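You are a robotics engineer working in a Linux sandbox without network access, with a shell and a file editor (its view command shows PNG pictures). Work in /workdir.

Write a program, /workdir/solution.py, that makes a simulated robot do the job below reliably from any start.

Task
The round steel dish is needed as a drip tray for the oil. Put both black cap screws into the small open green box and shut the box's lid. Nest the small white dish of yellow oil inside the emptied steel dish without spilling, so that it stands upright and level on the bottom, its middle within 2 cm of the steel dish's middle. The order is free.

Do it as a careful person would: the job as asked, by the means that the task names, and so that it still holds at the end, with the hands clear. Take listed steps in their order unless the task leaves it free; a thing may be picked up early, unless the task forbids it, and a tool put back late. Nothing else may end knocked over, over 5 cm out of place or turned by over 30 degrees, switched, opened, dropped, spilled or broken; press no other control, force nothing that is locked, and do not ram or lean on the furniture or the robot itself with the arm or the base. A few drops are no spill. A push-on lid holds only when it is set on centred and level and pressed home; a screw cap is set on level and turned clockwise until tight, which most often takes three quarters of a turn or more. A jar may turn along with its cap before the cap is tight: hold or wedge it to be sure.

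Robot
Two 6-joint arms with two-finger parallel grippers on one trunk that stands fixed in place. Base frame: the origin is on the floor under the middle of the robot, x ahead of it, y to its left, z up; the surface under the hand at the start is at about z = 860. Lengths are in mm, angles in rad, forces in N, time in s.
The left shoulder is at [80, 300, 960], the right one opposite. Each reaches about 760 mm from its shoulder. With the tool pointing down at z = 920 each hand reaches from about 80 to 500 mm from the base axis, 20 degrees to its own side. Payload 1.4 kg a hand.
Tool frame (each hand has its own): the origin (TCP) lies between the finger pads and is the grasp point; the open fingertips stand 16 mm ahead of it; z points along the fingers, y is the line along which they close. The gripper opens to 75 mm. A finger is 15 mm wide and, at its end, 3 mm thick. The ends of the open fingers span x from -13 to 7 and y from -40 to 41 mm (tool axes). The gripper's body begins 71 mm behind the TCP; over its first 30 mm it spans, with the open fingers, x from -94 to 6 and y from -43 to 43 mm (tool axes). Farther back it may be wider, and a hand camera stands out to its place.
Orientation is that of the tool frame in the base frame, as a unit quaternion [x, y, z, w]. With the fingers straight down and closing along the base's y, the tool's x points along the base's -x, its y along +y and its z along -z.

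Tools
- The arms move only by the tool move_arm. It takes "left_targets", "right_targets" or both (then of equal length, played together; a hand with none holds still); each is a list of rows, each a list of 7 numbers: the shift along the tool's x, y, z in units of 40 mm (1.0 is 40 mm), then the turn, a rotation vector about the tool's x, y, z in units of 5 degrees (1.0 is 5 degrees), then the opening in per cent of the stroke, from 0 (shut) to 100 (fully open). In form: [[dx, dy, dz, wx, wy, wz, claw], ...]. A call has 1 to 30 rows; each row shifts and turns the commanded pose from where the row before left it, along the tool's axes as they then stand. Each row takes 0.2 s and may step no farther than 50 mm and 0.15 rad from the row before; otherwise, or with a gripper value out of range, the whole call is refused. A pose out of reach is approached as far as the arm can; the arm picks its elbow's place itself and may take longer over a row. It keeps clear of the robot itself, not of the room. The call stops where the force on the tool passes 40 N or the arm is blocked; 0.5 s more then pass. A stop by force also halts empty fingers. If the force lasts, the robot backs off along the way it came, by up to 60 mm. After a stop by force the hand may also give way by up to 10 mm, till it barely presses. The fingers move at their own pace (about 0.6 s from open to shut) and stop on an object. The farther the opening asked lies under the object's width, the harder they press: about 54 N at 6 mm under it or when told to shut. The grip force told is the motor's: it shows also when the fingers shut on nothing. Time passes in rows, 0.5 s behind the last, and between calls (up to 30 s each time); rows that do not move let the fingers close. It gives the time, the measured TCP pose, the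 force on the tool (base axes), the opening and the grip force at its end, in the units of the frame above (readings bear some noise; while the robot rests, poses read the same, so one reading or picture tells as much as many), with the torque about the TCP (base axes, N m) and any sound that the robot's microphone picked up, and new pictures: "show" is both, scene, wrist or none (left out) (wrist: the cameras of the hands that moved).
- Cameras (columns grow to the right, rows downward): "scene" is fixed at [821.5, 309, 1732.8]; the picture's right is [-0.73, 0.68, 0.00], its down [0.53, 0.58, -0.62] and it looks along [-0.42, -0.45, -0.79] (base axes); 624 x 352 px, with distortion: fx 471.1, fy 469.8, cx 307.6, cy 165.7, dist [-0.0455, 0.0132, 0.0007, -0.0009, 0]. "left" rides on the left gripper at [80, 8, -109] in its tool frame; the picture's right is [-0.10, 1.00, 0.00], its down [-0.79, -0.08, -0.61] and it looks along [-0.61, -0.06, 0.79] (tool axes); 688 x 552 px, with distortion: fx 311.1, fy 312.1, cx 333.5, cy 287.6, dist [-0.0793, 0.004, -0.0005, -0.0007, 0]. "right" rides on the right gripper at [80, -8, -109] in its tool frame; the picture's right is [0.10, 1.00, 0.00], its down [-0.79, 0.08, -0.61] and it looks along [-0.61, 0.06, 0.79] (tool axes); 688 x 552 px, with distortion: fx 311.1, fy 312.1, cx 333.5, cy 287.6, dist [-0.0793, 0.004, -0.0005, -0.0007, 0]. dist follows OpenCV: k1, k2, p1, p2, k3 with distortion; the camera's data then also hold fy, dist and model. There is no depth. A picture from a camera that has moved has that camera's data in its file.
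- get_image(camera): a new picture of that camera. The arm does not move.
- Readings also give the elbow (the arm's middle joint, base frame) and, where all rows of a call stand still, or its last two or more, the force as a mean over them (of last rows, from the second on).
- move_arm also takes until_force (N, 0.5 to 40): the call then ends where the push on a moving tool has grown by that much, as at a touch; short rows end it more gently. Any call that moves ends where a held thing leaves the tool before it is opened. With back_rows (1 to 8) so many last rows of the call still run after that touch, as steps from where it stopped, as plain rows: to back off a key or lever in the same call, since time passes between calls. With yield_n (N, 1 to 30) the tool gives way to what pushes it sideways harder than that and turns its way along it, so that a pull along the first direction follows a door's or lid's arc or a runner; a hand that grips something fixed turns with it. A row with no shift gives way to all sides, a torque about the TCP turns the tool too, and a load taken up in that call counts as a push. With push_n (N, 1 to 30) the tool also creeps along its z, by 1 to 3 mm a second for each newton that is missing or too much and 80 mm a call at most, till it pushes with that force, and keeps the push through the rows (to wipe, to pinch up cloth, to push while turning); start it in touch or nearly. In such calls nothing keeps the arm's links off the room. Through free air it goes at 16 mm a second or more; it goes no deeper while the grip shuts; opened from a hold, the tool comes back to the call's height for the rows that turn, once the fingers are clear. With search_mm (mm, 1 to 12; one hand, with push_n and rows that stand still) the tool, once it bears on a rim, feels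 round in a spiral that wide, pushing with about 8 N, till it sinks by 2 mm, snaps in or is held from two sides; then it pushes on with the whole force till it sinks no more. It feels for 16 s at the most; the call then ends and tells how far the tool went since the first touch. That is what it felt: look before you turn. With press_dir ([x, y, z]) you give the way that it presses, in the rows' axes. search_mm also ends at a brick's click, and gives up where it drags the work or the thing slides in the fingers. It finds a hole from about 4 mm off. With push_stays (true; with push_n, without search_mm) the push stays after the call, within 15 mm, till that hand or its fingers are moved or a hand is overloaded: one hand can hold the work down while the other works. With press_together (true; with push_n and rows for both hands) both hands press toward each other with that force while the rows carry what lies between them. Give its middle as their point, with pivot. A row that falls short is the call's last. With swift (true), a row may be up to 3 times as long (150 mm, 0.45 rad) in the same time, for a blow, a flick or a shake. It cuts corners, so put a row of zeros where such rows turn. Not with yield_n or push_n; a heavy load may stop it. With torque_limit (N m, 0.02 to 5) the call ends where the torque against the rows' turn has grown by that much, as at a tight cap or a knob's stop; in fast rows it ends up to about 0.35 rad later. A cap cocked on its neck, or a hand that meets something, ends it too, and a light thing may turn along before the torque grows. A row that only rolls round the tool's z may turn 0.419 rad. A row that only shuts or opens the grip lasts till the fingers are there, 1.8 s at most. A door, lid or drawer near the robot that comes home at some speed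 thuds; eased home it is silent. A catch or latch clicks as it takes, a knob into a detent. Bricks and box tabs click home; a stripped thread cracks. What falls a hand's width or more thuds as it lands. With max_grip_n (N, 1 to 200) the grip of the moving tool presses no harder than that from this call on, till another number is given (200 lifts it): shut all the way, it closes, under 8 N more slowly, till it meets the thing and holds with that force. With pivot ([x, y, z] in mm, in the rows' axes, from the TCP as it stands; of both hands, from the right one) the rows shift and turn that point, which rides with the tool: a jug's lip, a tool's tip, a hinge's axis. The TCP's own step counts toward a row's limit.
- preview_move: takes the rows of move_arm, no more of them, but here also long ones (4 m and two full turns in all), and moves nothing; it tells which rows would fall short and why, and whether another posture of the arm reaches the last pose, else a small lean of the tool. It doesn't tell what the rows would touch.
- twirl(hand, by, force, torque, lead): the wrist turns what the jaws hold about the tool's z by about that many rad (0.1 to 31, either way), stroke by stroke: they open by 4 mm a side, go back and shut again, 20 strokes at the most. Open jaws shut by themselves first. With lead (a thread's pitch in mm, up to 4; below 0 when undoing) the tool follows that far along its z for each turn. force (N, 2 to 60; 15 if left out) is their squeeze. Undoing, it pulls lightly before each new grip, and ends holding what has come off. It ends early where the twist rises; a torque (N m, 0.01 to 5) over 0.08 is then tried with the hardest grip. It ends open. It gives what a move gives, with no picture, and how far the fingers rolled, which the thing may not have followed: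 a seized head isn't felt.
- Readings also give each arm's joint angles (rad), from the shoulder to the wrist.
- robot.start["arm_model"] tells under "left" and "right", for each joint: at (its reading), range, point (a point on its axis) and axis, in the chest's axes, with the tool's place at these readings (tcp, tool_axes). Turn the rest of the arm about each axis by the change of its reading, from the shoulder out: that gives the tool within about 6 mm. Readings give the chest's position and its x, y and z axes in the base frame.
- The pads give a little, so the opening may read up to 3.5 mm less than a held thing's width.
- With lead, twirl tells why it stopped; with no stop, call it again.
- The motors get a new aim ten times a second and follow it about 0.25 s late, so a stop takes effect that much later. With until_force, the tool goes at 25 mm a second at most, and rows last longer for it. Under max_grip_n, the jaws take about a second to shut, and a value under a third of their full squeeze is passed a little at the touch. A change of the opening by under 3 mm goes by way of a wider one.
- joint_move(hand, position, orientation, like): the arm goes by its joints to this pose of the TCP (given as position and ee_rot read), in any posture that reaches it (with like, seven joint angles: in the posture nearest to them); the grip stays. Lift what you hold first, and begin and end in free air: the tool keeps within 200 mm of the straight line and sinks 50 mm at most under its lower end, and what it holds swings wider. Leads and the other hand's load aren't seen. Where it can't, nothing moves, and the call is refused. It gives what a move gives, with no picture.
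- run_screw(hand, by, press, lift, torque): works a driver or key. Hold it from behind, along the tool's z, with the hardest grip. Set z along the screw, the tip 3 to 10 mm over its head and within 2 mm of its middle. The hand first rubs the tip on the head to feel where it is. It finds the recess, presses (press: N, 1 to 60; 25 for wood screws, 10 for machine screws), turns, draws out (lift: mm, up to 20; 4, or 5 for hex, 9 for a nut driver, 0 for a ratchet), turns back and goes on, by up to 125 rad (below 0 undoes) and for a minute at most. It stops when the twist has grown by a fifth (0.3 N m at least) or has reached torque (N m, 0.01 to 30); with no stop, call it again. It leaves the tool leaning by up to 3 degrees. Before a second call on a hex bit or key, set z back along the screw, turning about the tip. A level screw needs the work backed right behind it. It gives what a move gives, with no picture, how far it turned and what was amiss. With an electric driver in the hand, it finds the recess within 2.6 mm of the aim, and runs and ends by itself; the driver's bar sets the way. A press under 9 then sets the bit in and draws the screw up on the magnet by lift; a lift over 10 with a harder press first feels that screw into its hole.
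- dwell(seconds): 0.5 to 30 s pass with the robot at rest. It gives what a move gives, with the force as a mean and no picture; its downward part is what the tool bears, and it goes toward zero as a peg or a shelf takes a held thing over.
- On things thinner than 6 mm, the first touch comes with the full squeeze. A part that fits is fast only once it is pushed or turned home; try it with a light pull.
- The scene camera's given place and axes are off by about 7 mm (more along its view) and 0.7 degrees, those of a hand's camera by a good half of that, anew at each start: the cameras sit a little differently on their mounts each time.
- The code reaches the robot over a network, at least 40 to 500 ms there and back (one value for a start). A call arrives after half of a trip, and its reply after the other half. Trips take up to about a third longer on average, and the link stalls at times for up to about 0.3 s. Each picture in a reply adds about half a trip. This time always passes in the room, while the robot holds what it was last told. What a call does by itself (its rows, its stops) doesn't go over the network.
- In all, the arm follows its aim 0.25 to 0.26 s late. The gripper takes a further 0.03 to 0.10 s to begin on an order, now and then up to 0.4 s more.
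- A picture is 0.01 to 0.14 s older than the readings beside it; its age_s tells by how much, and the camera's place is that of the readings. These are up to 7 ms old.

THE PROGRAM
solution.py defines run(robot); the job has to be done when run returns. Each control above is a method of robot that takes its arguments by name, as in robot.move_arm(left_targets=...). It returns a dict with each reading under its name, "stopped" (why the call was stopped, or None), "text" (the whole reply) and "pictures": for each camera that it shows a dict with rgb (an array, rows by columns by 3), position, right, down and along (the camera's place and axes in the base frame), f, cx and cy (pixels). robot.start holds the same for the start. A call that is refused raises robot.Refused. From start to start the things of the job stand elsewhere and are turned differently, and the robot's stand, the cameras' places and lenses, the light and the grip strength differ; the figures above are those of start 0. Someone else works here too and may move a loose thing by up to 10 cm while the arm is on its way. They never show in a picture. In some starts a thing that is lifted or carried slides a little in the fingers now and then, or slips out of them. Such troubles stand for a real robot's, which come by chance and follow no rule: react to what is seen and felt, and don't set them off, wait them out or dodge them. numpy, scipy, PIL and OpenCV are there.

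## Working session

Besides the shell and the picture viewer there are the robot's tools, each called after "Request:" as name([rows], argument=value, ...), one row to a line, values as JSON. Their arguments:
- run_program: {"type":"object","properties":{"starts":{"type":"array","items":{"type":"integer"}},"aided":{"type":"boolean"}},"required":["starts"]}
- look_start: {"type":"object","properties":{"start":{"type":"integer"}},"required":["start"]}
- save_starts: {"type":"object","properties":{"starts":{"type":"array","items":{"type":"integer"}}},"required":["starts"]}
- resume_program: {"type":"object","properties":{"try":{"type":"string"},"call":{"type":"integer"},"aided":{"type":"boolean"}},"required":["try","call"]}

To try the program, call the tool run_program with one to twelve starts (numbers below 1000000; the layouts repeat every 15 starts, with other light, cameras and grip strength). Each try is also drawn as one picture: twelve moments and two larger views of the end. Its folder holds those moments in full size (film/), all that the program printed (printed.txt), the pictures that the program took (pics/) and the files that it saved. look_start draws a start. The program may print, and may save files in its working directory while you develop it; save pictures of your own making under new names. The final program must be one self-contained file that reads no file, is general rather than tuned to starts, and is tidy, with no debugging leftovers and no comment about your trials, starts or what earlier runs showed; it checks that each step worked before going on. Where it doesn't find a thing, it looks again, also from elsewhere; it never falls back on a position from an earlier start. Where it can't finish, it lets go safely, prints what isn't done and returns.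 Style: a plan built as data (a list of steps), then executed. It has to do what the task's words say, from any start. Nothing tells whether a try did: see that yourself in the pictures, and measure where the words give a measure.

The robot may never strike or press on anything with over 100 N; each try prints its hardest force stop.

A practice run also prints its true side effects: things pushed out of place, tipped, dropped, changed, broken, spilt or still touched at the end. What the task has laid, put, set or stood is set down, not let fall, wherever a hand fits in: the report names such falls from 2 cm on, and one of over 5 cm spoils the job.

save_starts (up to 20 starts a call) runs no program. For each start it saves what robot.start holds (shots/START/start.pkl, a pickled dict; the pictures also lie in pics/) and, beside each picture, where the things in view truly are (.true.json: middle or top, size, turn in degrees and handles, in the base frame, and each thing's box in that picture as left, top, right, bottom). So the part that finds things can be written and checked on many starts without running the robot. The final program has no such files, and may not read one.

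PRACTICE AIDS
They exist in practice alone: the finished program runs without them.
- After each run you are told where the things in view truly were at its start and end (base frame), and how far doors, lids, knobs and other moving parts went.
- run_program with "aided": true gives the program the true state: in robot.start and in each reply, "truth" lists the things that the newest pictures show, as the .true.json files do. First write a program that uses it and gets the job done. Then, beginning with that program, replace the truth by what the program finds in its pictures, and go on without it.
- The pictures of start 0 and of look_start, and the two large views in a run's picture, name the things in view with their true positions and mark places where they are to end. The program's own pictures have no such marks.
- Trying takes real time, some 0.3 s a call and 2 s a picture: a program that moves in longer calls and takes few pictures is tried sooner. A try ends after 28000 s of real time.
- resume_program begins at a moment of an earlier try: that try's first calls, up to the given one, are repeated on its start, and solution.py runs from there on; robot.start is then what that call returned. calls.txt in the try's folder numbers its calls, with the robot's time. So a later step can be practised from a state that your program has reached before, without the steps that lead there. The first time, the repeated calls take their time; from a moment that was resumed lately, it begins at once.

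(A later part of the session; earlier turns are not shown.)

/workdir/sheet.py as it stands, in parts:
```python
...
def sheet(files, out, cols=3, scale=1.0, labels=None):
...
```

Request:
run_program(starts=[199,200,201,202,203,204,205,206,207,208,209,210])

```text
start 199: the program ran to its end; ended at 177 s after 97 calls; force stops 0; side effects: none; picture: runs/026_start199/film.png
truly, at the start (base frame, mm): cap screw middle [580.0, 25.0, 890.0], turned -90.0 degrees; cap screw box top [684.0, -193.0, 862.0], turned 113.0 degrees; cap screw middle [580.0, -25.0, 890.0], turned -90.0 degrees; cap screw box lid middle [724.0, -176.0, 941.0], turned to 120.0 degrees (shut 0.0, open 150.0); dish of linseed oil middle [485.0, 163.0, 875.0], turned 97.0 degrees; parts dish top [580.0, 0.0, 874.0], turned -90.0 degrees; cap screw box middle [684.0, -193.0, 887.0], turned 113.0 degrees; steel parts dish middle [580.0, 0.0, 881.0], turned -90.0 degrees; lock washer box lid middle [753.0, 249.0, 903.0], turned to -0.0 degrees (shut 0.0, open 150.0); lock washer box middle [755.0, 249.0, 881.0], turned -100.0 degrees; wood moisture meter middle [775.0, -350.0, 872.0], turned -90.0 degrees; taper plug box middle [793.0, 144.0, 887.0], turned -91.0 degrees; taper plug box lid middle [795.0, 144.0, 914.0], turned to -0.0 degrees (shut 0.0, open 150.0); parts scale tare button middle [739.0, -565.0, 879.0], slid to -0.0 (shut 0.0, open 2.0)
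truly, at the end (base frame, mm): cap screw box top [680.0, -193.0, 862.0], turned 115.0 degrees; cap screw box lid middle [678.0, -193.0, 915.0], turned to -0.0 degrees (shut 0.0, open 150.0); dish of linseed oil middle [584.0, -5.0, 889.0], turned 92.0 degrees; parts dish top [580.0, 0.0, 874.0], turned -90.0 degrees; cap screw box middle [680.0, -193.0, 887.0], turned 115.0 degrees; steel parts dish middle [580.0, 0.0, 881.0], turned -90.0 degrees; lock washer box lid middle [753.0, 249.0, 903.0], turned to -0.0 degrees (shut 0.0, open 150.0); lock washer box middle [755.0, 249.0, 881.0], turned -100.0 degrees; wood moisture meter middle [775.0, -350.0, 872.0], turned -90.0 degrees; taper plug box lid middle [795.0, 144.0, 914.0], turned to -0.0 degrees (shut 0.0, open 150.0); taper plug box middle [793.0, 144.0, 887.0], turned -91.0 degrees
truly, parts that move: cap screw box lid turns from 0 (shut) to 150 (open) degrees: 120 at the start, -0 to 120.3 on the way, -0 at the end; lock washer box lid turns from 0 (shut) to 150 (open) degrees: -0 at the start, -0 to -0 on the way, -0 at the end; taper plug box lid turns from 0 (shut) to 150 (open) degrees: -0 at the start, -0 to -0 on the way, -0 at the end; parts scale tare button slides from 0 (shut) to 2 (open) mm: -0 at the start, -0 to -0 on the way, -0 at the end; clamp arm turns from 0 (shut) to 90 (open) degrees: -0 at the start, -0 to -0 on the way, -0 at the end; clamp lever turns from 0 (shut) to 40 (open) degrees: -0 at the start, -0 to -0 on the way, -0 at the end; button slides from 0 (shut) to 2 (open) mm: -0 at the start, -0 to -0 on the way, -0 at the end
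The job is done.

start 200: the program ran to its end; ended at 163 s after 88 calls; force stops 0; side effects: none; picture: runs/026_start200/film.png
truly, at the start (base frame, mm): cap screw middle [580.0, -25.0, 890.0], turned -90.0 degrees; cap screw box top [542.0, -290.0, 862.0], turned -167.0 degrees; cap screw middle [580.0, -75.0, 890.0], turned -90.0 degrees; cap screw box lid middle [532.0, -248.0, 941.0], turned to 120.0 degrees (shut 0.0, open 150.0); dish of linseed oil middle [625.0, 128.0, 875.0], turned 30.0 degrees; parts dish top [580.0, -50.0, 874.0], turned -90.0 degrees; cap screw box middle [542.0, -290.0, 887.0], turned -167.0 degrees; steel parts dish middle [580.0, -50.0, 881.0], turned -90.0 degrees; lock washer box lid middle [753.0, 199.0, 903.0], turned to -0.0 degrees (shut 0.0, open 150.0); lock washer box middle [755.0, 199.0, 881.0], turned -100.0 degrees; wood moisture meter middle [775.0, -400.0, 872.0], turned -90.0 degrees; taper plug box middle [793.0, 94.0, 887.0], turned -91.0 degrees; taper plug box lid middle [795.0, 94.0, 914.0], turned to -0.0 degrees (shut 0.0, open 150.0)
truly, at the end (base frame, mm): cap screw box top [542.0, -290.0, 862.0], turned -168.0 degrees; cap screw box lid middle [543.0, -292.0, 915.0], turned to -0.0 degrees (shut 0.0, open 150.0); dish of linseed oil middle [578.0, -52.0, 889.0], turned 29.0 degrees; parts dish top [580.0, -50.0, 874.0], turned -90.0 degrees; cap screw box middle [542.0, -290.0, 887.0], turned -168.0 degrees; steel parts dish middle [580.0, -50.0, 881.0], turned -90.0 degrees; lock washer box lid middle [753.0, 199.0, 903.0], turned to -0.0 degrees (shut 0.0, open 150.0); button middle [756.0, -400.0, 884.0], slid to -0.0 (shut 0.0, open 2.0); lock washer box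 middle [755.0, 199.0, 881.0], turned -100.0 degrees; wood moisture meter middle [775.0, -400.0, 872.0], turned -90.0 degrees
truly, parts that move: cap screw box lid turns from 0 (shut) to 150 (open) degrees: 120 at the start, -0 to 120.1 on the way, -0 at the end; lock washer box lid turns from 0 (shut) to 150 (open) degrees: -0 at the start, -0 to -0 on the way, -0 at the end; taper plug box lid turns from 0 (shut) to 150 (open) degrees: -0 at the start, -0 to -0 on the way, -0 at the end; clamp arm turns from 0 (shut) to 90 (open) degrees: -0 at the start, -0 to -0 on the way, -0 at the end; clamp lever turns from 0 (shut) to 40 (open) degrees: -0 at the start, -0 to -0 on the way, -0 at the end; button slides from 0 (shut) to 2 (open) mm: -0 at the start, -0 to -0 on the way, -0 at the end; parts scale tare button slides from 0 (shut) to 2 (open) mm: -0 at the start, -0 to -0 on the way, -0 at the end
The job is done.

start 201: the program ran to its end; ended at 189 s after 106 calls; force stops 0; side effects: none; picture: runs/026_start201/film.png
truly, at the start (base frame, mm): cap screw middle [530.0, -75.0, 890.0], turned -90.0 degrees; cap screw box top [682.0, -243.0, 862.0], turned -179.0 degrees; cap screw middle [530.0, -125.0, 890.0], turned -90.0 degrees; cap screw box lid middle [681.0, -200.0, 941.0], turned to 120.0 degrees (shut 0.0, open 150.0); dish of linseed oil middle [511.0, 176.0, 875.0], turned 117.0 degrees; parts dish top [530.0, -100.0, 874.0], turned -90.0 degrees; steel parts dish middle [530.0, -100.0, 881.0], turned -90.0 degrees; cap screw box middle [682.0, -243.0, 887.0], turned -179.0 degrees; lock washer box lid middle [703.0, 149.0, 903.0], turned to -0.0 degrees (shut 0.0, open 150.0); lock washer box middle [705.0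, 149.0, 881.0], turned -100.0 degrees; button middle [706.0, -450.0, 884.0], slid to -0.0 (shut 0.0, open 2.0); wood moisture meter middle [725.0, -450.0, 872.0], turned -90.0 degrees; screw bag middle [851.0, 267.0, 871.0], turned -90.0 degrees; taper plug box middle [743.0, 44.0, 887.0], turned -91.0 degrees; taper plug box lid middle [745.0, 44.0, 914.0], turned to -0.0 degrees (shut 0.0, open 150.0)
truly, at the end (base frame, mm): cap screw box top [675.0, -241.0, 862.0], turned 171.0 degrees; cap screw box lid middle [675.0, -243.0, 915.0], turned to -0.0 degrees (shut 0.0, open 150.0); dish of linseed oil middle [533.0, -103.0, 889.0], turned 114.0 degrees; parts dish top [530.0, -100.0, 874.0], turned -90.0 degrees; steel parts dish middle [530.0, -100.0, 881.0], turned -90.0 degrees; cap screw box middle [675.0, -241.0, 887.0], turned 171.0 degrees; lock washer box lid middle [703.0, 149.0, 903.0], turned to -0.0 degrees (shut 0.0, open 150.0); button middle [706.0, -450.0, 884.0], slid to -0.0 (shut 0.0, open 2.0); lock washer box middle [705.0, 149.0, 881.0], turned -100.0 degrees; wood moisture meter middle [725.0, -450.0, 872.0], turned -90.0 degrees; taper plug box lid middle [745.0, 44.0, 914.0], turned to -0.0 degrees (shut 0.0, open 150.0)
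truly, parts that move: cap screw box lid turns from 0 (shut) to 150 (open) degrees: 120 at the start, -0 to 132 on the way, -0 at the end; lock washer box lid turns from 0 (shut) to 150 (open) degrees: -0 at the start, -0 to -0 on the way, -0 at the end; button slides from 0 (shut) to 2 (open) mm: -0 at the start, -0 to -0 on the way, -0 at the end; taper plug box lid turns from 0 (shut) to 150 (open) degrees: -0 at the start, -0 to -0 on the way, -0 at the end; clamp arm turns from 0 (shut) to 90 (open) degrees: -0 at the start, -0 to -0 on the way, -0 at the end; clamp lever turns from 0 (shut) to 40 (open) degrees: -0 at the start, -0 to -0 on the way, -0 at the end
The job is done.

start 202: the program ran to its end; ended at 178 s after 87 calls; force stops 0; side effects: none; picture: runs/026_start202/film.png
truly, at the start (base frame, mm): cap screw middle [530.0, -75.0, 890.0], turned -90.0 degrees; cap screw box top [509.0, -405.0, 862.0], turned 148.0 degrees; cap screw middle [530.0, -125.0, 890.0], turned -90.0 degrees; cap screw box lid middle [532.0, -368.0, 941.0], turned to 120.0 degrees (shut 0.0, open 150.0); dish of linseed oil middle [560.0, 122.0, 875.0], turned -106.0 degrees; parts dish top [530.0, -100.0, 874.0], turned -90.0 degrees; cap screw box middle [509.0, -405.0, 887.0], turned 148.0 degrees; steel parts dish middle [530.0, -100.0, 881.0], turned -90.0 degrees; lock washer box lid middle [703.0, 149.0, 903.0], turned to -0.0 degrees (shut 0.0, open 150.0); button middle [706.0, -450.0, 884.0], slid to -0.0 (shut 0.0, open 2.0); lock washer box middle [705.0, 149.0, 881.0], turned -100.0 degrees; wood moisture meter middle [725.0, -450.0, 872.0], turned -90.0 degrees; screw bag middle [851.0, 267.0, 871.0], turned -90.0 degrees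; taper plug box middle [743.0, 44.0, 887.0], turned -91.0 degrees; taper plug box lid middle [745.0, 44.0, 914.0], turned to -0.0 degrees (shut 0.0, open 150.0)
truly, at the end (base frame, mm): cap screw box top [510.0, -405.0, 862.0], turned 148.0 degrees; cap screw box lid middle [509.0, -407.0, 915.0], turned to -0.0 degrees (shut 0.0, open 150.0); dish of linseed oil middle [529.0, -100.0, 889.0], turned -110.0 degrees; parts dish top [530.0, -100.0, 874.0], turned -90.0 degrees; cap screw box middle [510.0, -405.0, 887.0], turned 148.0 degrees; steel parts dish middle [530.0, -100.0, 881.0], turned -90.0 degrees; lock washer box lid middle [703.0, 149.0, 903.0], turned to -0.0 degrees (shut 0.0, open 150.0); button middle [706.0, -450.0, 884.0], slid to -0.0 (shut 0.0, open 2.0); lock washer box middle [705.0, 149.0, 881.0], turned -100.0 degrees; wood moisture meter middle [725.0, -450.0, 872.0], turned -90.0 degrees
truly, parts that move: cap screw box lid turns from 0 (shut) to 150 (open) degrees: 120 at the start, -0 to 120 on the way, -0 at the end; lock washer box lid turns from 0 (shut) to 150 (open) degrees: -0 at the start, -0 to -0 on the way, -0 at the end; button slides from 0 (shut) to 2 (open) mm: -0 at the start, -0 to -0 on the way, -0 at the end; taper plug box lid turns from 0 (shut) to 150 (open) degrees: -0 at the start, -0 to -0 on the way, -0 at the end; clamp arm turns from 0 (shut) to 90 (open) degrees: -0 at the start, -0 to -0 on the way, -0 at the end; clamp lever turns from 0 (shut) to 40 (open) degrees: -0 at the start, -0 to -0 on the way, -0 at the end; parts scale tare button slides from 0 (shut) to 2 (open) mm: -0 at the start, -0 to -0 on the way, -0 at the end
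The job is done.

start 203: the program ran to its end; ended at 177 s after 89 calls; force stops 0; side effects: none; picture: runs/026_start203/film.png
truly, at the start (base frame, mm): cap screw middle [580.0, -25.0, 890.0], turned -90.0 degrees; cap screw box top [610.0, -268.0, 862.0], turned -27.0 degrees; cap screw middle [580.0, -75.0, 890.0], turned -90.0 degrees; cap screw box lid middle [591.0, -307.0, 941.0], turned to 120.0 degrees (shut 0.0, open 150.0); dish of linseed oil middle [457.0, 117.0, 875.0], turned 173.0 degrees; parts dish top [580.0, -50.0, 874.0], turned -90.0 degrees; cap screw box middle [610.0, -268.0, 887.0], turned -27.0 degrees; steel parts dish middle [580.0, -50.0, 881.0], turned -90.0 degrees; lock washer box lid middle [753.0, 199.0, 903.0], turned to -0.0 degrees (shut 0.0, open 150.0); lock washer box middle [755.0, 199.0, 881.0], turned -100.0 degrees; button middle [756.0, -400.0, 884.0], slid to -0.0 (shut 0.0, open 2.0); wood moisture meter middle [775.0, -400.0, 872.0], turned -90.0 degrees; taper plug box middle [793.0, 94.0, 887.0], turned -91.0 degrees; taper plug box lid middle [795.0, 94.0, 914.0], turned to -0.0 degrees (shut 0.0, open 150.0)
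truly, at the end (base frame, mm): cap screw box top [616.0, -273.0, 862.0], turned -29.0 degrees; cap screw box lid middle [617.0, -271.0, 915.0], turned to -0.0 degrees (shut 0.0, open 150.0); dish of linseed oil middle [580.0, -48.0, 889.0], turned 173.0 degrees; parts dish top [580.0, -50.0, 874.0], turned -90.0 degrees; cap screw box middle [616.0, -273.0, 887.0], turned -29.0 degrees; steel parts dish middle [580.0, -50.0, 881.0], turned -90.0 degrees; lock washer box lid middle [753.0, 199.0, 903.0], turned to -0.0 degrees (shut 0.0, open 150.0); button middle [756.0, -400.0, 884.0], slid to -0.0 (shut 0.0, open 2.0); lock washer box middle [755.0, 199.0, 881.0], turned -100.0 degrees; wood moisture meter middle [775.0, -400.0, 872.0], turned -90.0 degrees
truly, parts that move: cap screw box lid turns from 0 (shut) to 150 (open) degrees: 120 at the start, -0 to 122.7 on the way, -0 at the end; lock washer box lid turns from 0 (shut) to 150 (open) degrees: -0 at the start, -0 to -0 on the way, -0 at the end; button slides from 0 (shut) to 2 (open) mm: -0 at the start, -0 to -0 on the way, -0 at the end; taper plug box lid turns from 0 (shut) to 150 (open) degrees: -0 at the start, -0 to -0 on the way, -0 at the end; clamp arm turns from 0 (shut) to 90 (open) degrees: -0 at the start, -0 to -0 on the way, -0 at the end; clamp lever turns from 0 (shut) to 40 (open) degrees: -0 at the start, -0 to -0 on the way, -0 at the end; parts scale tare button slides from 0 (shut) to 2 (open) mm: -0 at the start, -0 to -0 on the way, -0 at the end
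The job is done.

start 204: the program ran to its end; ended at 651 s after 309 calls; force stops 0; side effects: spilled 42 ml or g; parts dish was pushed out of place; something was spilt; picture: runs/026_start204/film.png
truly, at the start (base frame, mm): cap screw middle [580.0, -75.0, 890.0], turned -90.0 degrees; cap screw box top [713.0, -343.0, 862.0], turned -89.0 degrees; cap screw middle [580.0, -125.0, 890.0], turned -90.0 degrees; cap screw box lid middle [670.0, -343.0, 941.0], turned to 120.0 degrees (shut 0.0, open 150.0); dish of linseed oil middle [610.0, 62.0, 875.0], turned 6.0 degrees; parts dish top [580.0, -100.0, 874.0], turned -90.0 degrees; steel parts dish middle [580.0, -100.0, 881.0], turned -90.0 degrees; cap screw box middle [713.0, -343.0, 887.0], turned -89.0 degrees; button middle [756.0, -450.0, 884.0], slid to -0.0 (shut 0.0, open 2.0); lock washer box lid middle [753.0, 149.0, 903.0], turned to -0.0 degrees (shut 0.0, open 150.0); lock washer box middle [755.0, 149.0, 881.0], turned -100.0 degrees; wood moisture meter middle [775.0, -450.0, 872.0], turned -90.0 degrees
truly, at the end (base frame, mm): cap screw box lid middle [714.0, -347.0, 915.0], turned to -0.0 degrees (shut 0.0, open 150.0); dish of linseed oil middle [490.0, -259.0, 875.0], turned 1.0 degrees; parts dish top [543.0, -368.0, 874.0], turned -61.0 degrees; steel parts dish middle [543.0, -368.0, 881.0], turned -61.0 degrees; cap screw box middle [712.0, -347.0, 887.0], turned -98.0 degrees; lock washer box lid middle [753.0, 149.0, 903.0], turned to -0.0 degrees (shut 0.0, open 150.0); button middle [756.0, -450.0, 884.0], slid to -0.0 (shut 0.0, open 2.0); lock washer box middle [755.0, 149.0, 881.0], turned -100.0 degrees; wood moisture meter middle [775.0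, -450.0, 872.0], turned -90.0 degrees
truly, parts that move: cap screw box lid turns from 0 (shut) to 150 (open) degrees: 120 at the start, -0 to 123.5 on the way, -0 at the end; button slides from 0 (shut) to 2 (open) mm: -0 at the start, -0 to -0 on the way, -0 at the end; lock washer box lid turns from 0 (shut) to 150 (open) degrees: -0 at the start, -0 to -0 on the way, -0 at the end; taper plug box lid turns from 0 (shut) to 150 (open) degrees: -0 at the start, -0 to -0 on the way, -0 at the end; clamp arm turns from 0 (shut) to 90 (open) degrees: -0 at the start, -0 to -0 on the way, -0 at the end; clamp lever turns from 0 (shut) to 40 (open) degrees: -0 at the start, -0 to -0 on the way, -0 at the end; parts scale tare button slides from 0 (shut) to 2 (open) mm: -0 at the start, -0 to -0 on the way, -0 at the end
nest_bowl: the bowl is not seen standing in the steel dish
nest_bowl: the bowl of oil is not to be seen
nest_bowl: the bowl of oil is not to be seen
nest_bowl: the bowl of oil is not to be seen
nest_bowl: the bowl of oil is not to be seen
nest_bowl: the bowl of oil is not to be seen
nest_bowl: the bowl of oil is not to be seen
nest_bowl: the bowl of oil is not to be seen
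Not done: nest the bowl of oil in the steel dish

start 205: the program ran to its end; ended at 181 s after 92 calls; force stops 0; side effects: none; picture: runs/026_start205/film.png
truly, at the start (base frame, mm): cap screw middle [580.0, -25.0, 890.0], turned -90.0 degrees; cap screw box top [565.0, -344.0, 862.0], turned 52.0 degrees; cap screw middle [580.0, -75.0, 890.0], turned -90.0 degrees; cap screw box lid middle [599.0, -371.0, 941.0], turned to 120.0 degrees (shut 0.0, open 150.0); dish of linseed oil middle [493.0, 254.0, 875.0], turned 97.0 degrees; parts dish top [580.0, -50.0, 874.0], turned -90.0 degrees; cap screw box middle [565.0, -344.0, 887.0], turned 52.0 degrees; steel parts dish middle [580.0, -50.0, 881.0], turned -90.0 degrees; lock washer box lid middle [753.0, 199.0, 903.0], turned to -0.0 degrees (shut 0.0, open 150.0); lock washer box middle [755.0, 199.0, 881.0], turned -100.0 degrees; taper plug box middle [793.0, 94.0, 887.0], turned -91.0 degrees; taper plug box lid middle [795.0, 94.0, 914.0], turned to -0.0 degrees (shut 0.0, open 150.0)
truly, at the end (base frame, mm): cap screw box top [561.0, -347.0, 862.0], turned 51.0 degrees; cap screw box lid middle [560.0, -346.0, 915.0], turned to -0.0 degrees (shut 0.0, open 150.0); dish of linseed oil middle [581.0, -54.0, 889.0], turned 96.0 degrees; parts dish top [580.0, -50.0, 874.0], turned -90.0 degrees; cap screw box middle [561.0, -347.0, 887.0], turned 51.0 degrees; steel parts dish middle [580.0, -50.0, 881.0], turned -90.0 degrees; lock washer box lid middle [753.0, 199.0, 903.0], turned to -0.0 degrees (shut 0.0, open 150.0); lock washer box middle [755.0, 199.0, 881.0], turned -100.0 degrees; wood moisture meter middle [775.0, -400.0, 872.0], turned -90.0 degrees
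truly, parts that move: cap screw box lid turns from 0 (shut) to 150 (open) degrees: 120 at the start, -0 to 120 on the way, -0 at the end; lock washer box lid turns from 0 (shut) to 150 (open) degrees: -0 at the start, -0 to -0 on the way, -0 at the end; taper plug box lid turns from 0 (shut) to 150 (open) degrees: -0 at the start, -0 to -0 on the way, -0 at the end; clamp arm turns from 0 (shut) to 90 (open) degrees: -0 at the start, -0 to -0 on the way, -0 at the end; clamp lever turns from 0 (shut) to 40 (open) degrees: -0 at the start, -0 to -0 on the way, -0 at the end; parts scale tare button slides from 0 (shut) to 2 (open) mm: -0 at the start, -0 to -0 on the way, -0 at the end; button slides from 0 (shut) to 2 (open) mm: -0 at the start, -0 to -0 on the way, -0 at the end
The job is done.

start 206: the program ran to its end; ended at 165 s after 81 calls; force stops 0; side effects: none; picture: runs/026_start206/film.png
truly, at the start (base frame, mm): cap screw middle [480.0, -25.0, 890.0], turned -90.0 degrees; cap screw box top [558.0, -242.0, 862.0], turned -163.0 degrees; cap screw middle [480.0, -75.0, 890.0], turned -90.0 degrees; cap screw box lid middle [545.0, -201.0, 941.0], turned to 120.0 degrees (shut 0.0, open 150.0); dish of linseed oil middle [543.0, 207.0, 875.0], turned -57.0 degrees; parts dish top [480.0, -50.0, 874.0], turned -90.0 degrees; cap screw box middle [558.0, -242.0, 887.0], turned -163.0 degrees; steel parts dish middle [480.0, -50.0, 881.0], turned -90.0 degrees; button middle [656.0, -400.0, 884.0], slid to -0.0 (shut 0.0, open 2.0); lock washer box lid middle [653.0, 199.0, 903.0], turned to -0.0 degrees (shut 0.0, open 150.0); lock washer box middle [655.0, 199.0, 881.0], turned -100.0 degrees; wood moisture meter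 middle [675.0, -400.0, 872.0], turned -90.0 degrees; taper plug box middle [693.0, 94.0, 887.0], turned -91.0 degrees; taper plug box lid middle [695.0, 94.0, 914.0], turned to -0.0 degrees (shut 0.0, open 150.0); screw bag middle [801.0, 317.0, 871.0], turned -90.0 degrees; parts scale tare button middle [639.0, -615.0, 879.0], slid to -0.0 (shut 0.0, open 2.0)
truly, at the end (base frame, mm): cap screw box top [558.0, -244.0, 862.0], turned -163.0 degrees; cap screw box lid middle [559.0, -247.0, 915.0], turned to -0.0 degrees (shut 0.0, open 150.0); dish of linseed oil middle [482.0, -48.0, 889.0], turned -54.0 degrees; parts dish top [480.0, -50.0, 874.0], turned -90.0 degrees; cap screw box middle [558.0, -244.0, 887.0], turned -163.0 degrees; steel parts dish middle [480.0, -50.0, 881.0], turned -90.0 degrees; lock washer box lid middle [653.0, 199.0, 903.0], turned to -0.0 degrees (shut 0.0, open 150.0); button middle [656.0, -400.0, 884.0], slid to -0.0 (shut 0.0, open 2.0); lock washer box middle [655.0, 199.0, 881.0], turned -100.0 degrees; wood moisture meter middle [675.0, -400.0, 872.0], turned -90.0 degrees; taper plug box lid middle [695.0, 94.0, 914.0], turned to -0.0 degrees (shut 0.0, open 150.0); taper plug box middle [693.0, 94.0, 887.0], turned -91.0 degrees; screw bag middle [801.0, 317.0, 871.0], turned -90.0 degrees; parts scale tare button middle [639.0, -615.0, 879.0], slid to -0.0 (shut 0.0, open 2.0); rusty cup brush middle [804.0, 198.0, 898.0], turned 160.0 degrees; parts scale middle [725.0, -560.0, 869.0], turned -90.0 degrees
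truly, parts that move: cap screw box lid turns from 0 (shut) to 150 (open) degrees: 120 at the start, -0 to 120.7 on the way, -0 at the end; button slides from 0 (shut) to 2 (open) mm: -0 at the start, -0 to -0 on the way, -0 at the end; lock washer box lid turns from 0 (shut) to 150 (open) degrees: -0 at the start, -0 to -0 on the way, -0 at the end; taper plug box lid turns from 0 (shut) to 150 (open) degrees: -0 at the start, -0 to -0 on the way, -0 at the end; parts scale tare button slides from 0 (shut) to 2 (open) mm: -0 at the start, -0 to -0 on the way, -0 at the end; clamp arm turns from 0 (shut) to 90 (open) degrees: -0 at the start, -0 to -0 on the way, -0 at the end; clamp lever turns from 0 (shut) to 40 (open) degrees: -0 at the start, -0 to -0 on the way, -0 at the end
The job is done.

start 207: the program ran to its end; ended at 184 s after 95 calls; force stops 0; side effects: none; picture: runs/026_start207/film.png
truly, at the start (base frame, mm): cap screw middle [630.0, 75.0, 890.0], turned -90.0 degrees; cap screw middle [630.0, 25.0, 890.0], turned -90.0 degrees; cap screw box lid middle [526.0, -134.0, 941.0], turned to 120.0 degrees (shut 0.0, open 150.0); dish of linseed oil middle [652.0, 258.0, 875.0], turned -41.0 degrees; parts dish top [630.0, 50.0, 874.0], turned -90.0 degrees; cap screw box middle [504.0, -171.0, 887.0], turned 150.0 degrees; steel parts dish middle [630.0, 50.0, 881.0], turned -90.0 degrees; lock washer box lid middle [803.0, 299.0, 903.0], turned to -0.0 degrees (shut 0.0, open 150.0); lock washer box middle [805.0, 299.0, 881.0], turned -100.0 degrees; button middle [806.0, -300.0, 884.0], slid to -0.0 (shut 0.0, open 2.0); wood moisture meter middle [825.0, -300.0, 872.0], turned -90.0 degrees; parts scale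 tare button middle [789.0, -515.0, 879.0], slid to -0.0 (shut 0.0, open 2.0)
truly, at the end (base frame, mm): cap screw box top [505.0, -174.0, 862.0], turned 149.0 degrees; cap screw box lid middle [504.0, -175.0, 915.0], turned to -0.0 degrees (shut 0.0, open 150.0); dish of linseed oil middle [632.0, 49.0, 889.0], turned -40.0 degrees; parts dish top [630.0, 50.0, 874.0], turned -90.0 degrees; cap screw box middle [505.0, -174.0, 887.0], turned 149.0 degrees; steel parts dish middle [630.0, 50.0, 881.0], turned -90.0 degrees; lock washer box lid middle [803.0, 299.0, 903.0], turned to -0.0 degrees (shut 0.0, open 150.0); lock washer box middle [805.0, 299.0, 881.0], turned -100.0 degrees
truly, parts that move: cap screw box lid turns from 0 (shut) to 150 (open) degrees: 120 at the start, -0 to 120 on the way, -0 at the end; lock washer box lid turns from 0 (shut) to 150 (open) degrees: -0 at the start, -0 to -0 on the way, -0 at the end; button slides from 0 (shut) to 2 (open) mm: -0 at the start, -0 to -0 on the way, -0 at the end; parts scale tare button slides from 0 (shut) to 2 (open) mm: -0 at the start, -0 to -0 on the way, -0 at the end; taper plug box lid turns from 0 (shut) to 150 (open) degrees: -0 at the start, -0 to -0 on the way, -0 at the end; clamp arm turns from 0 (shut) to 90 (open) degrees: -0 at the start, -0 to -0 on the way, -0 at the end; clamp lever turns from 0 (shut) to 40 (open) degrees: -0 at the start, -0 to -0 on the way, -0 at the end
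The job is done.

start 208: the program ran to its end; ended at 165 s after 95 calls; force stops 0; side effects: none; picture: runs/026_start208/film.png
truly, at the start (base frame, mm): cap screw middle [580.0, -25.0, 890.0], turned -90.0 degrees; cap screw box top [618.0, -303.0, 862.0], turned 167.0 degrees; cap screw middle [580.0, -75.0, 890.0], turned -90.0 degrees; cap screw box lid middle [628.0, -261.0, 941.0], turned to 120.0 degrees (shut 0.0, open 150.0); dish of linseed oil middle [621.0, 248.0, 875.0], turned 50.0 degrees; parts dish top [580.0, -50.0, 874.0], turned -90.0 degrees; cap screw box middle [618.0, -303.0, 887.0], turned 167.0 degrees; steel parts dish middle [580.0, -50.0, 881.0], turned -90.0 degrees; lock washer box lid middle [753.0, 199.0, 903.0], turned to -0.0 degrees (shut 0.0, open 150.0); lock washer box middle [755.0, 199.0, 881.0], turned -100.0 degrees; wood moisture meter middle [775.0, -400.0, 872.0], turned -90.0 degrees; taper plug box middle [793.0, 94.0, 887.0], turned -91.0 degrees; taper plug box lid middle [795.0, 94.0, 914.0], turned to -0.0 degrees (shut 0.0, open 150.0)
truly, at the end (base frame, mm): cap screw box top [610.0, -304.0, 862.0], turned 165.0 degrees; cap screw box lid middle [609.0, -307.0, 915.0], turned to -0.0 degrees (shut 0.0, open 150.0); dish of linseed oil middle [580.0, -50.0, 889.0], turned 50.0 degrees; parts dish top [580.0, -50.0, 874.0], turned -90.0 degrees; cap screw box middle [610.0, -304.0, 887.0], turned 165.0 degrees; steel parts dish middle [580.0, -50.0, 881.0], turned -90.0 degrees; lock washer box lid middle [753.0, 199.0, 903.0], turned to -0.0 degrees (shut 0.0, open 150.0); button middle [756.0, -400.0, 884.0], slid to -0.0 (shut 0.0, open 2.0); lock washer box middle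 [755.0, 199.0, 881.0], turned -100.0 degrees; wood moisture meter middle [775.0, -400.0, 872.0], turned -90.0 degrees
truly, parts that move: cap screw box lid turns from 0 (shut) to 150 (open) degrees: 120 at the start, -0 to 120.3 on the way, -0 at the end; lock washer box lid turns from 0 (shut) to 150 (open) degrees: -0 at the start, -0 to -0 on the way, -0 at the end; taper plug box lid turns from 0 (shut) to 150 (open) degrees: -0 at the start, -0 to -0 on the way, -0 at the end; clamp arm turns from 0 (shut) to 90 (open) degrees: -0 at the start, -0 to -0 on the way, -0 at the end; clamp lever turns from 0 (shut) to 40 (open) degrees: -0 at the start, -0 to -0 on the way, -0 at the end; button slides from 0 (shut) to 2 (open) mm: -0 at the start, -0 to -0 on the way, -0 at the end; parts scale tare button slides from 0 (shut) to 2 (open) mm: -0 at the start, -0 to -0 on the way, -0 at the end
The job is done.

start 209: the program ran to its end; ended at 188 s after 89 calls; force stops 0; side effects: none; picture: runs/026_start209/film.png
truly, at the start (base frame, mm): cap screw middle [480.0, -25.0, 890.0], turned -90.0 degrees; cap screw box top [578.0, -291.0, 862.0], turned -76.0 degrees; cap screw middle [480.0, -75.0, 890.0], turned -90.0 degrees; cap screw box lid middle [536.0, -302.0, 941.0], turned to 120.0 degrees (shut 0.0, open 150.0); dish of linseed oil middle [492.0, 157.0, 875.0], turned 116.0 degrees; parts dish top [480.0, -50.0, 874.0], turned -90.0 degrees; cap screw box middle [578.0, -291.0, 887.0], turned -76.0 degrees; steel parts dish middle [480.0, -50.0, 881.0], turned -90.0 degrees; lock washer box lid middle [653.0, 199.0, 903.0], turned to -0.0 degrees (shut 0.0, open 150.0); lock washer box middle [655.0, 199.0, 881.0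], turned -100.0 degrees; button middle [656.0, -400.0, 884.0], slid to -0.0 (shut 0.0, open 2.0); wood moisture meter middle [675.0, -400.0, 872.0], turned -90.0 degrees; taper plug box middle [693.0, 94.0, 887.0], turned -91.0 degrees; taper plug box lid middle [695.0, 94.0, 914.0], turned to -0.0 degrees (shut 0.0, open 150.0); screw bag middle [801.0, 317.0, 871.0], turned -90.0 degrees; parts scale tare button middle [639.0, -615.0, 879.0], slid to -0.0 (shut 0.0, open 2.0)
truly, at the end (base frame, mm): cap screw box top [579.0, -294.0, 862.0], turned -75.0 degrees; cap screw box lid middle [582.0, -293.0, 915.0], turned to -0.0 degrees (shut 0.0, open 150.0); dish of linseed oil middle [482.0, -52.0, 889.0], turned 119.0 degrees; parts dish top [480.0, -50.0, 874.0], turned -90.0 degrees; cap screw box middle [579.0, -294.0, 887.0], turned -75.0 degrees; steel parts dish middle [480.0, -50.0, 881.0], turned -90.0 degrees; lock washer box lid middle [653.0, 199.0, 903.0], turned to -0.0 degrees (shut 0.0, open 150.0); button middle [656.0, -400.0, 884.0], slid to -0.0 (shut 0.0, open 2.0); lock washer box middle [655.0, 199.0, 881.0], turned -100.0 degrees; wood moisture meter middle [675.0, -400.0, 872.0], turned -90.0 degrees; taper plug box lid middle [695.0, 94.0, 914.0], turned to -0.0 degrees (shut 0.0, open 150.0); taper plug box middle [693.0, 94.0, 887.0], turned -91.0 degrees; screw bag middle [801.0, 317.0, 871.0], turned -90.0 degrees; parts scale tare button middle [639.0, -615.0, 879.0], slid to -0.0 (shut 0.0, open 2.0); parts scale middle [725.0, -560.0, 869.0], turned -90.0 degrees; rusty cup brush middle [804.0, 198.0, 898.0], turned 160.0 degrees
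truly, parts that move: cap screw box lid turns from 0 (shut) to 150 (open) degrees: 120 at the start, -0 to 120.1 on the way, -0 at the end; lock washer box lid turns from 0 (shut) to 150 (open) degrees: -0 at the start, -0 to -0 on the way, -0 at the end; button slides from 0 (shut) to 2 (open) mm: -0 at the start, -0 to -0 on the way, -0 at the end; taper plug box lid turns from 0 (shut) to 150 (open) degrees: -0 at the start, -0 to -0 on the way, -0 at the end; parts scale tare button slides from 0 (shut) to 2 (open) mm: -0 at the start, -0 to -0 on the way, -0 at the end; clamp arm turns from 0 (shut) to 90 (open) degrees: -0 at the start, -0 to -0 on the way, -0 at the end; clamp lever turns from 0 (shut) to 40 (open) degrees: -0 at the start, -0 to -0 on the way, -0 at the end
The job is done.

start 210: the program ran to its end; ended at 163 s after 86 calls; force stops 0; side effects: none; picture: runs/026_start210/film.png
truly, at the start (base frame, mm): cap screw middle [530.0, 25.0, 890.0], turned -90.0 degrees; cap screw box top [562.0, -306.0, 862.0], turned -41.0 degrees; cap screw middle [530.0, -25.0, 890.0], turned -90.0 degrees; cap screw box lid middle [534.0, -339.0, 941.0], turned to 120.0 degrees (shut 0.0, open 150.0); dish of linseed oil middle [500.0, 144.0, 875.0], turned -85.0 degrees; parts dish top [530.0, 0.0, 874.0], turned -90.0 degrees; cap screw box middle [562.0, -306.0, 887.0], turned -41.0 degrees; button middle [706.0, -350.0, 884.0], slid to -0.0 (shut 0.0, open 2.0); lock washer box lid middle [703.0, 249.0, 903.0], turned to -0.0 degrees (shut 0.0, open 150.0); lock washer box middle [705.0, 249.0, 881.0], turned -100.0 degrees; wood moisture meter middle [725.0, -350.0, 872.0], turned -90.0 degrees; steel parts dish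 middle [530.0, 0.0, 881.0], turned -90.0 degrees; taper plug box middle [743.0, 144.0, 887.0], turned -91.0 degrees; taper plug box lid middle [745.0, 144.0, 914.0], turned to -0.0 degrees (shut 0.0, open 150.0); parts scale tare button middle [689.0, -565.0, 879.0], slid to -0.0 (shut 0.0, open 2.0); screw bag middle [851.0, 367.0, 871.0], turned -90.0 degrees
truly, at the end (base frame, mm): cap screw box top [562.0, -306.0, 862.0], turned -41.0 degrees; cap screw box lid middle [564.0, -305.0, 915.0], turned to -0.0 degrees (shut 0.0, open 150.0); dish of linseed oil middle [533.0, -1.0, 889.0], turned -78.0 degrees; parts dish top [530.0, 0.0, 874.0], turned -90.0 degrees; cap screw box middle [562.0, -306.0, 887.0], turned -41.0 degrees; lock washer box lid middle [703.0, 249.0, 903.0], turned to -0.0 degrees (shut 0.0, open 150.0); lock washer box middle [705.0, 249.0, 881.0], turned -100.0 degrees; button middle [706.0, -350.0, 884.0], slid to -0.0 (shut 0.0, open 2.0); steel parts dish middle [530.0, 0.0, 881.0], turned -90.0 degrees; wood moisture meter middle [725.0, -350.0, 872.0], turned -90.0 degrees; taper plug box lid middle [745.0, 144.0, 914.0], turned to -0.0 degrees (shut 0.0, open 150.0); taper plug box middle [743.0, 144.0, 887.0], turned -91.0 degrees; parts scale tare button middle [689.0, -565.0, 879.0], slid to -0.0 (shut 0.0, open 2.0)
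truly, parts that move: cap screw box lid turns from 0 (shut) to 150 (open) degrees: 120 at the start, -0 to 120.1 on the way, -0 at the end; button slides from 0 (shut) to 2 (open) mm: -0 at the start, -0 to -0 on the way, -0 at the end; lock washer box lid turns from 0 (shut) to 150 (open) degrees: -0 at the start, -0 to -0 on the way, -0 at the end; taper plug box lid turns from 0 (shut) to 150 (open) degrees: -0 at the start, -0 to -0 on the way, -0 at the end; parts scale tare button slides from 0 (shut) to 2 (open) mm: -0 at the start, -0 to -0 on the way, -0 at the end; clamp arm turns from 0 (shut) to 90 (open) degrees: -0 at the start, -0 to -0 on the way, -0 at the end; clamp lever turns from 0 (shut) to 40 (open) degrees: -0 at the start, -0 to -0 on the way, -0 at the end
The job is done.
```

View /workdir/runs/026_start204/film.png

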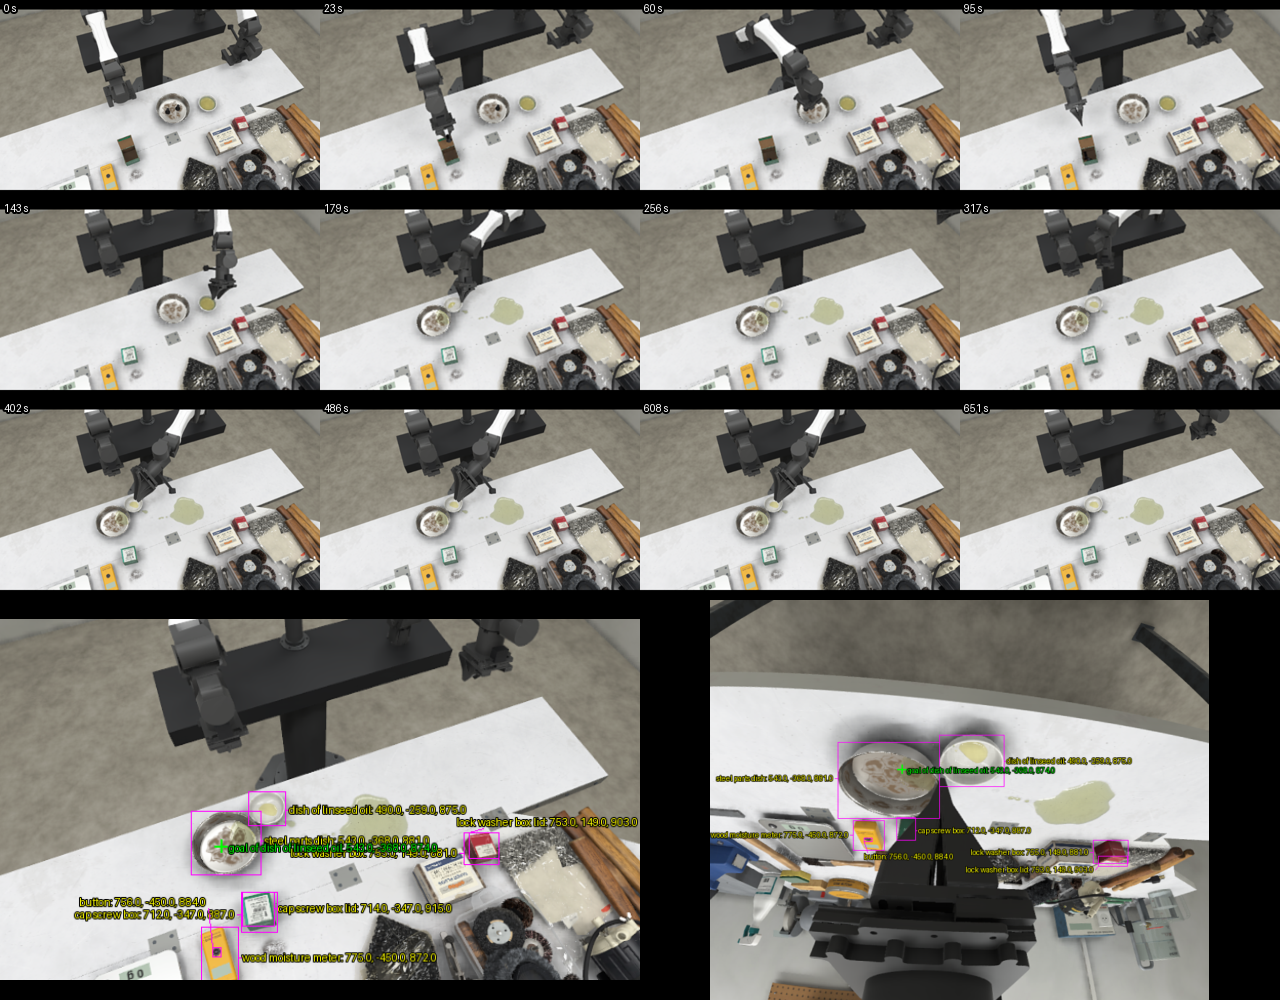

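```bash
cd /workdir && ls runs/026_start204 runs/026_start204/film; ls runs/026_start204/pics | grep png | head -50 | tr '\n' ' '; sed -n 55,110p runs/026_start204/calls.txt | tr '\n' ';'
```

```text
runs/026_start204:
calls.txt
film
film.png
pics
printed.txt
solution.py

runs/026_start204/film:
00_0s.png
01_23s.png
02_60s.png
03_95s.png
04_143s.png
05_179s.png
06_256s.png
07_317s.png
08_402s.png
09_486s.png
10_608s.png
11_651s.png
000_left.png 000_right.png 000_scene.png 003_scene.png 006_right.png 008_right.png 016_right.png 019_right.png 028_right.png 030_right.png 033_right.png 035_right.png 038_right.png 045_right.png 048_right.png 059_right.png 061_right.png 065_right.png 072_right.png 075_right.png 083_right.png 087_left.png 090_left.png 092_left.png 094_left.png 108_left.png 111_left.png 113_left.png 115_left.png 118_left.png 129_left.png 131_left.png 134_left.png 136_left.png 139_left.png 141_left.png 143_left.png 144_scene.png 146_left.png 148_left.png 150_left.png 153_left.png 155_left.png 157_left.png 160_left.png 163_left.png 165_left.png 167_left.png 170_left.png 172_left.png 55 101.5 s move_arm;56 102.9 s move_arm;57 105.0 s move_arm;58 105.1 s get_image;59 111.8 s move_arm;60 111.8 s get_image;61 113.1 s move_arm;62 114.0 s move_arm;63 115.5 s move_arm;64 119.4 s move_arm;65 120.5 s move_arm;66 122.3 s move_arm;67 122.4 s get_image;68 125.7 s move_arm;69 130.1 s move_arm;70 130.1 s get_image;71 133.7 s move_arm;72 133.7 s get_image;73 137.0 s move_arm;74 137.0 s get_image;75 139.8 s move_arm;76 139.9 s get_image;77 142.8 s move_arm;78 143.9 s move_arm;79 145.3 s move_arm;80 146.4 s move_arm;81 147.8 s move_arm;82 148.8 s move_arm;83 149.7 s move_arm;84 151.0 s move_arm;85 153.3 s move_arm;86 154.2 s move_arm;87 157.4 s move_arm;88 157.4 s get_image;89 160.0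 s move_arm;90 160.0 s get_image;91 162.6 s move_arm;92 162.7 s get_image;93 165.3 s move_arm;94 165.3 s get_image;95 168.5 s move_arm;96 168.5 s get_image;97 171.8 s move_arm;98 174.9 s move_arm;99 178.7 s move_arm;100 185.2 s move_arm;101 186.1 s move_arm;102 187.3 s move_arm;103 189.2 s move_arm;104 193.4 s move_arm;105 193.5 s get_image;106 197.2 s move_arm;107 197.3 s get_image;108 204.2 s move_arm;109 204.2 s get_image;110 210.0 s move_arm;
```

```bash
cd /workdir && python - <<'E'
import cv2,glob
from sheet import sheet
fs=['087','090','092','094','108','111','113','115']
sheet([cv2.imread(f'runs/026_start204/pics/{f}_left.png') for f in fs],'pics/a.png',4,.58,fs)
E
cat runs/026_start204/pics/108_left.json | head -c 900
```

```text
{"position": [440.8, -45.5, 973.8], "right": [0.0525, 0.9711, -0.2331], "down": [0.0663, 0.2295, 0.971], "along": [0.9964, -0.0665, -0.0524], "f": 311.1, "cx": 333.5, "cy": 287.6, "fy": 312.1, "dist": [-0.0793, 0.004, -0.0005, -0.0007, 0], "model": "radial", "age_s": 0.038}
```

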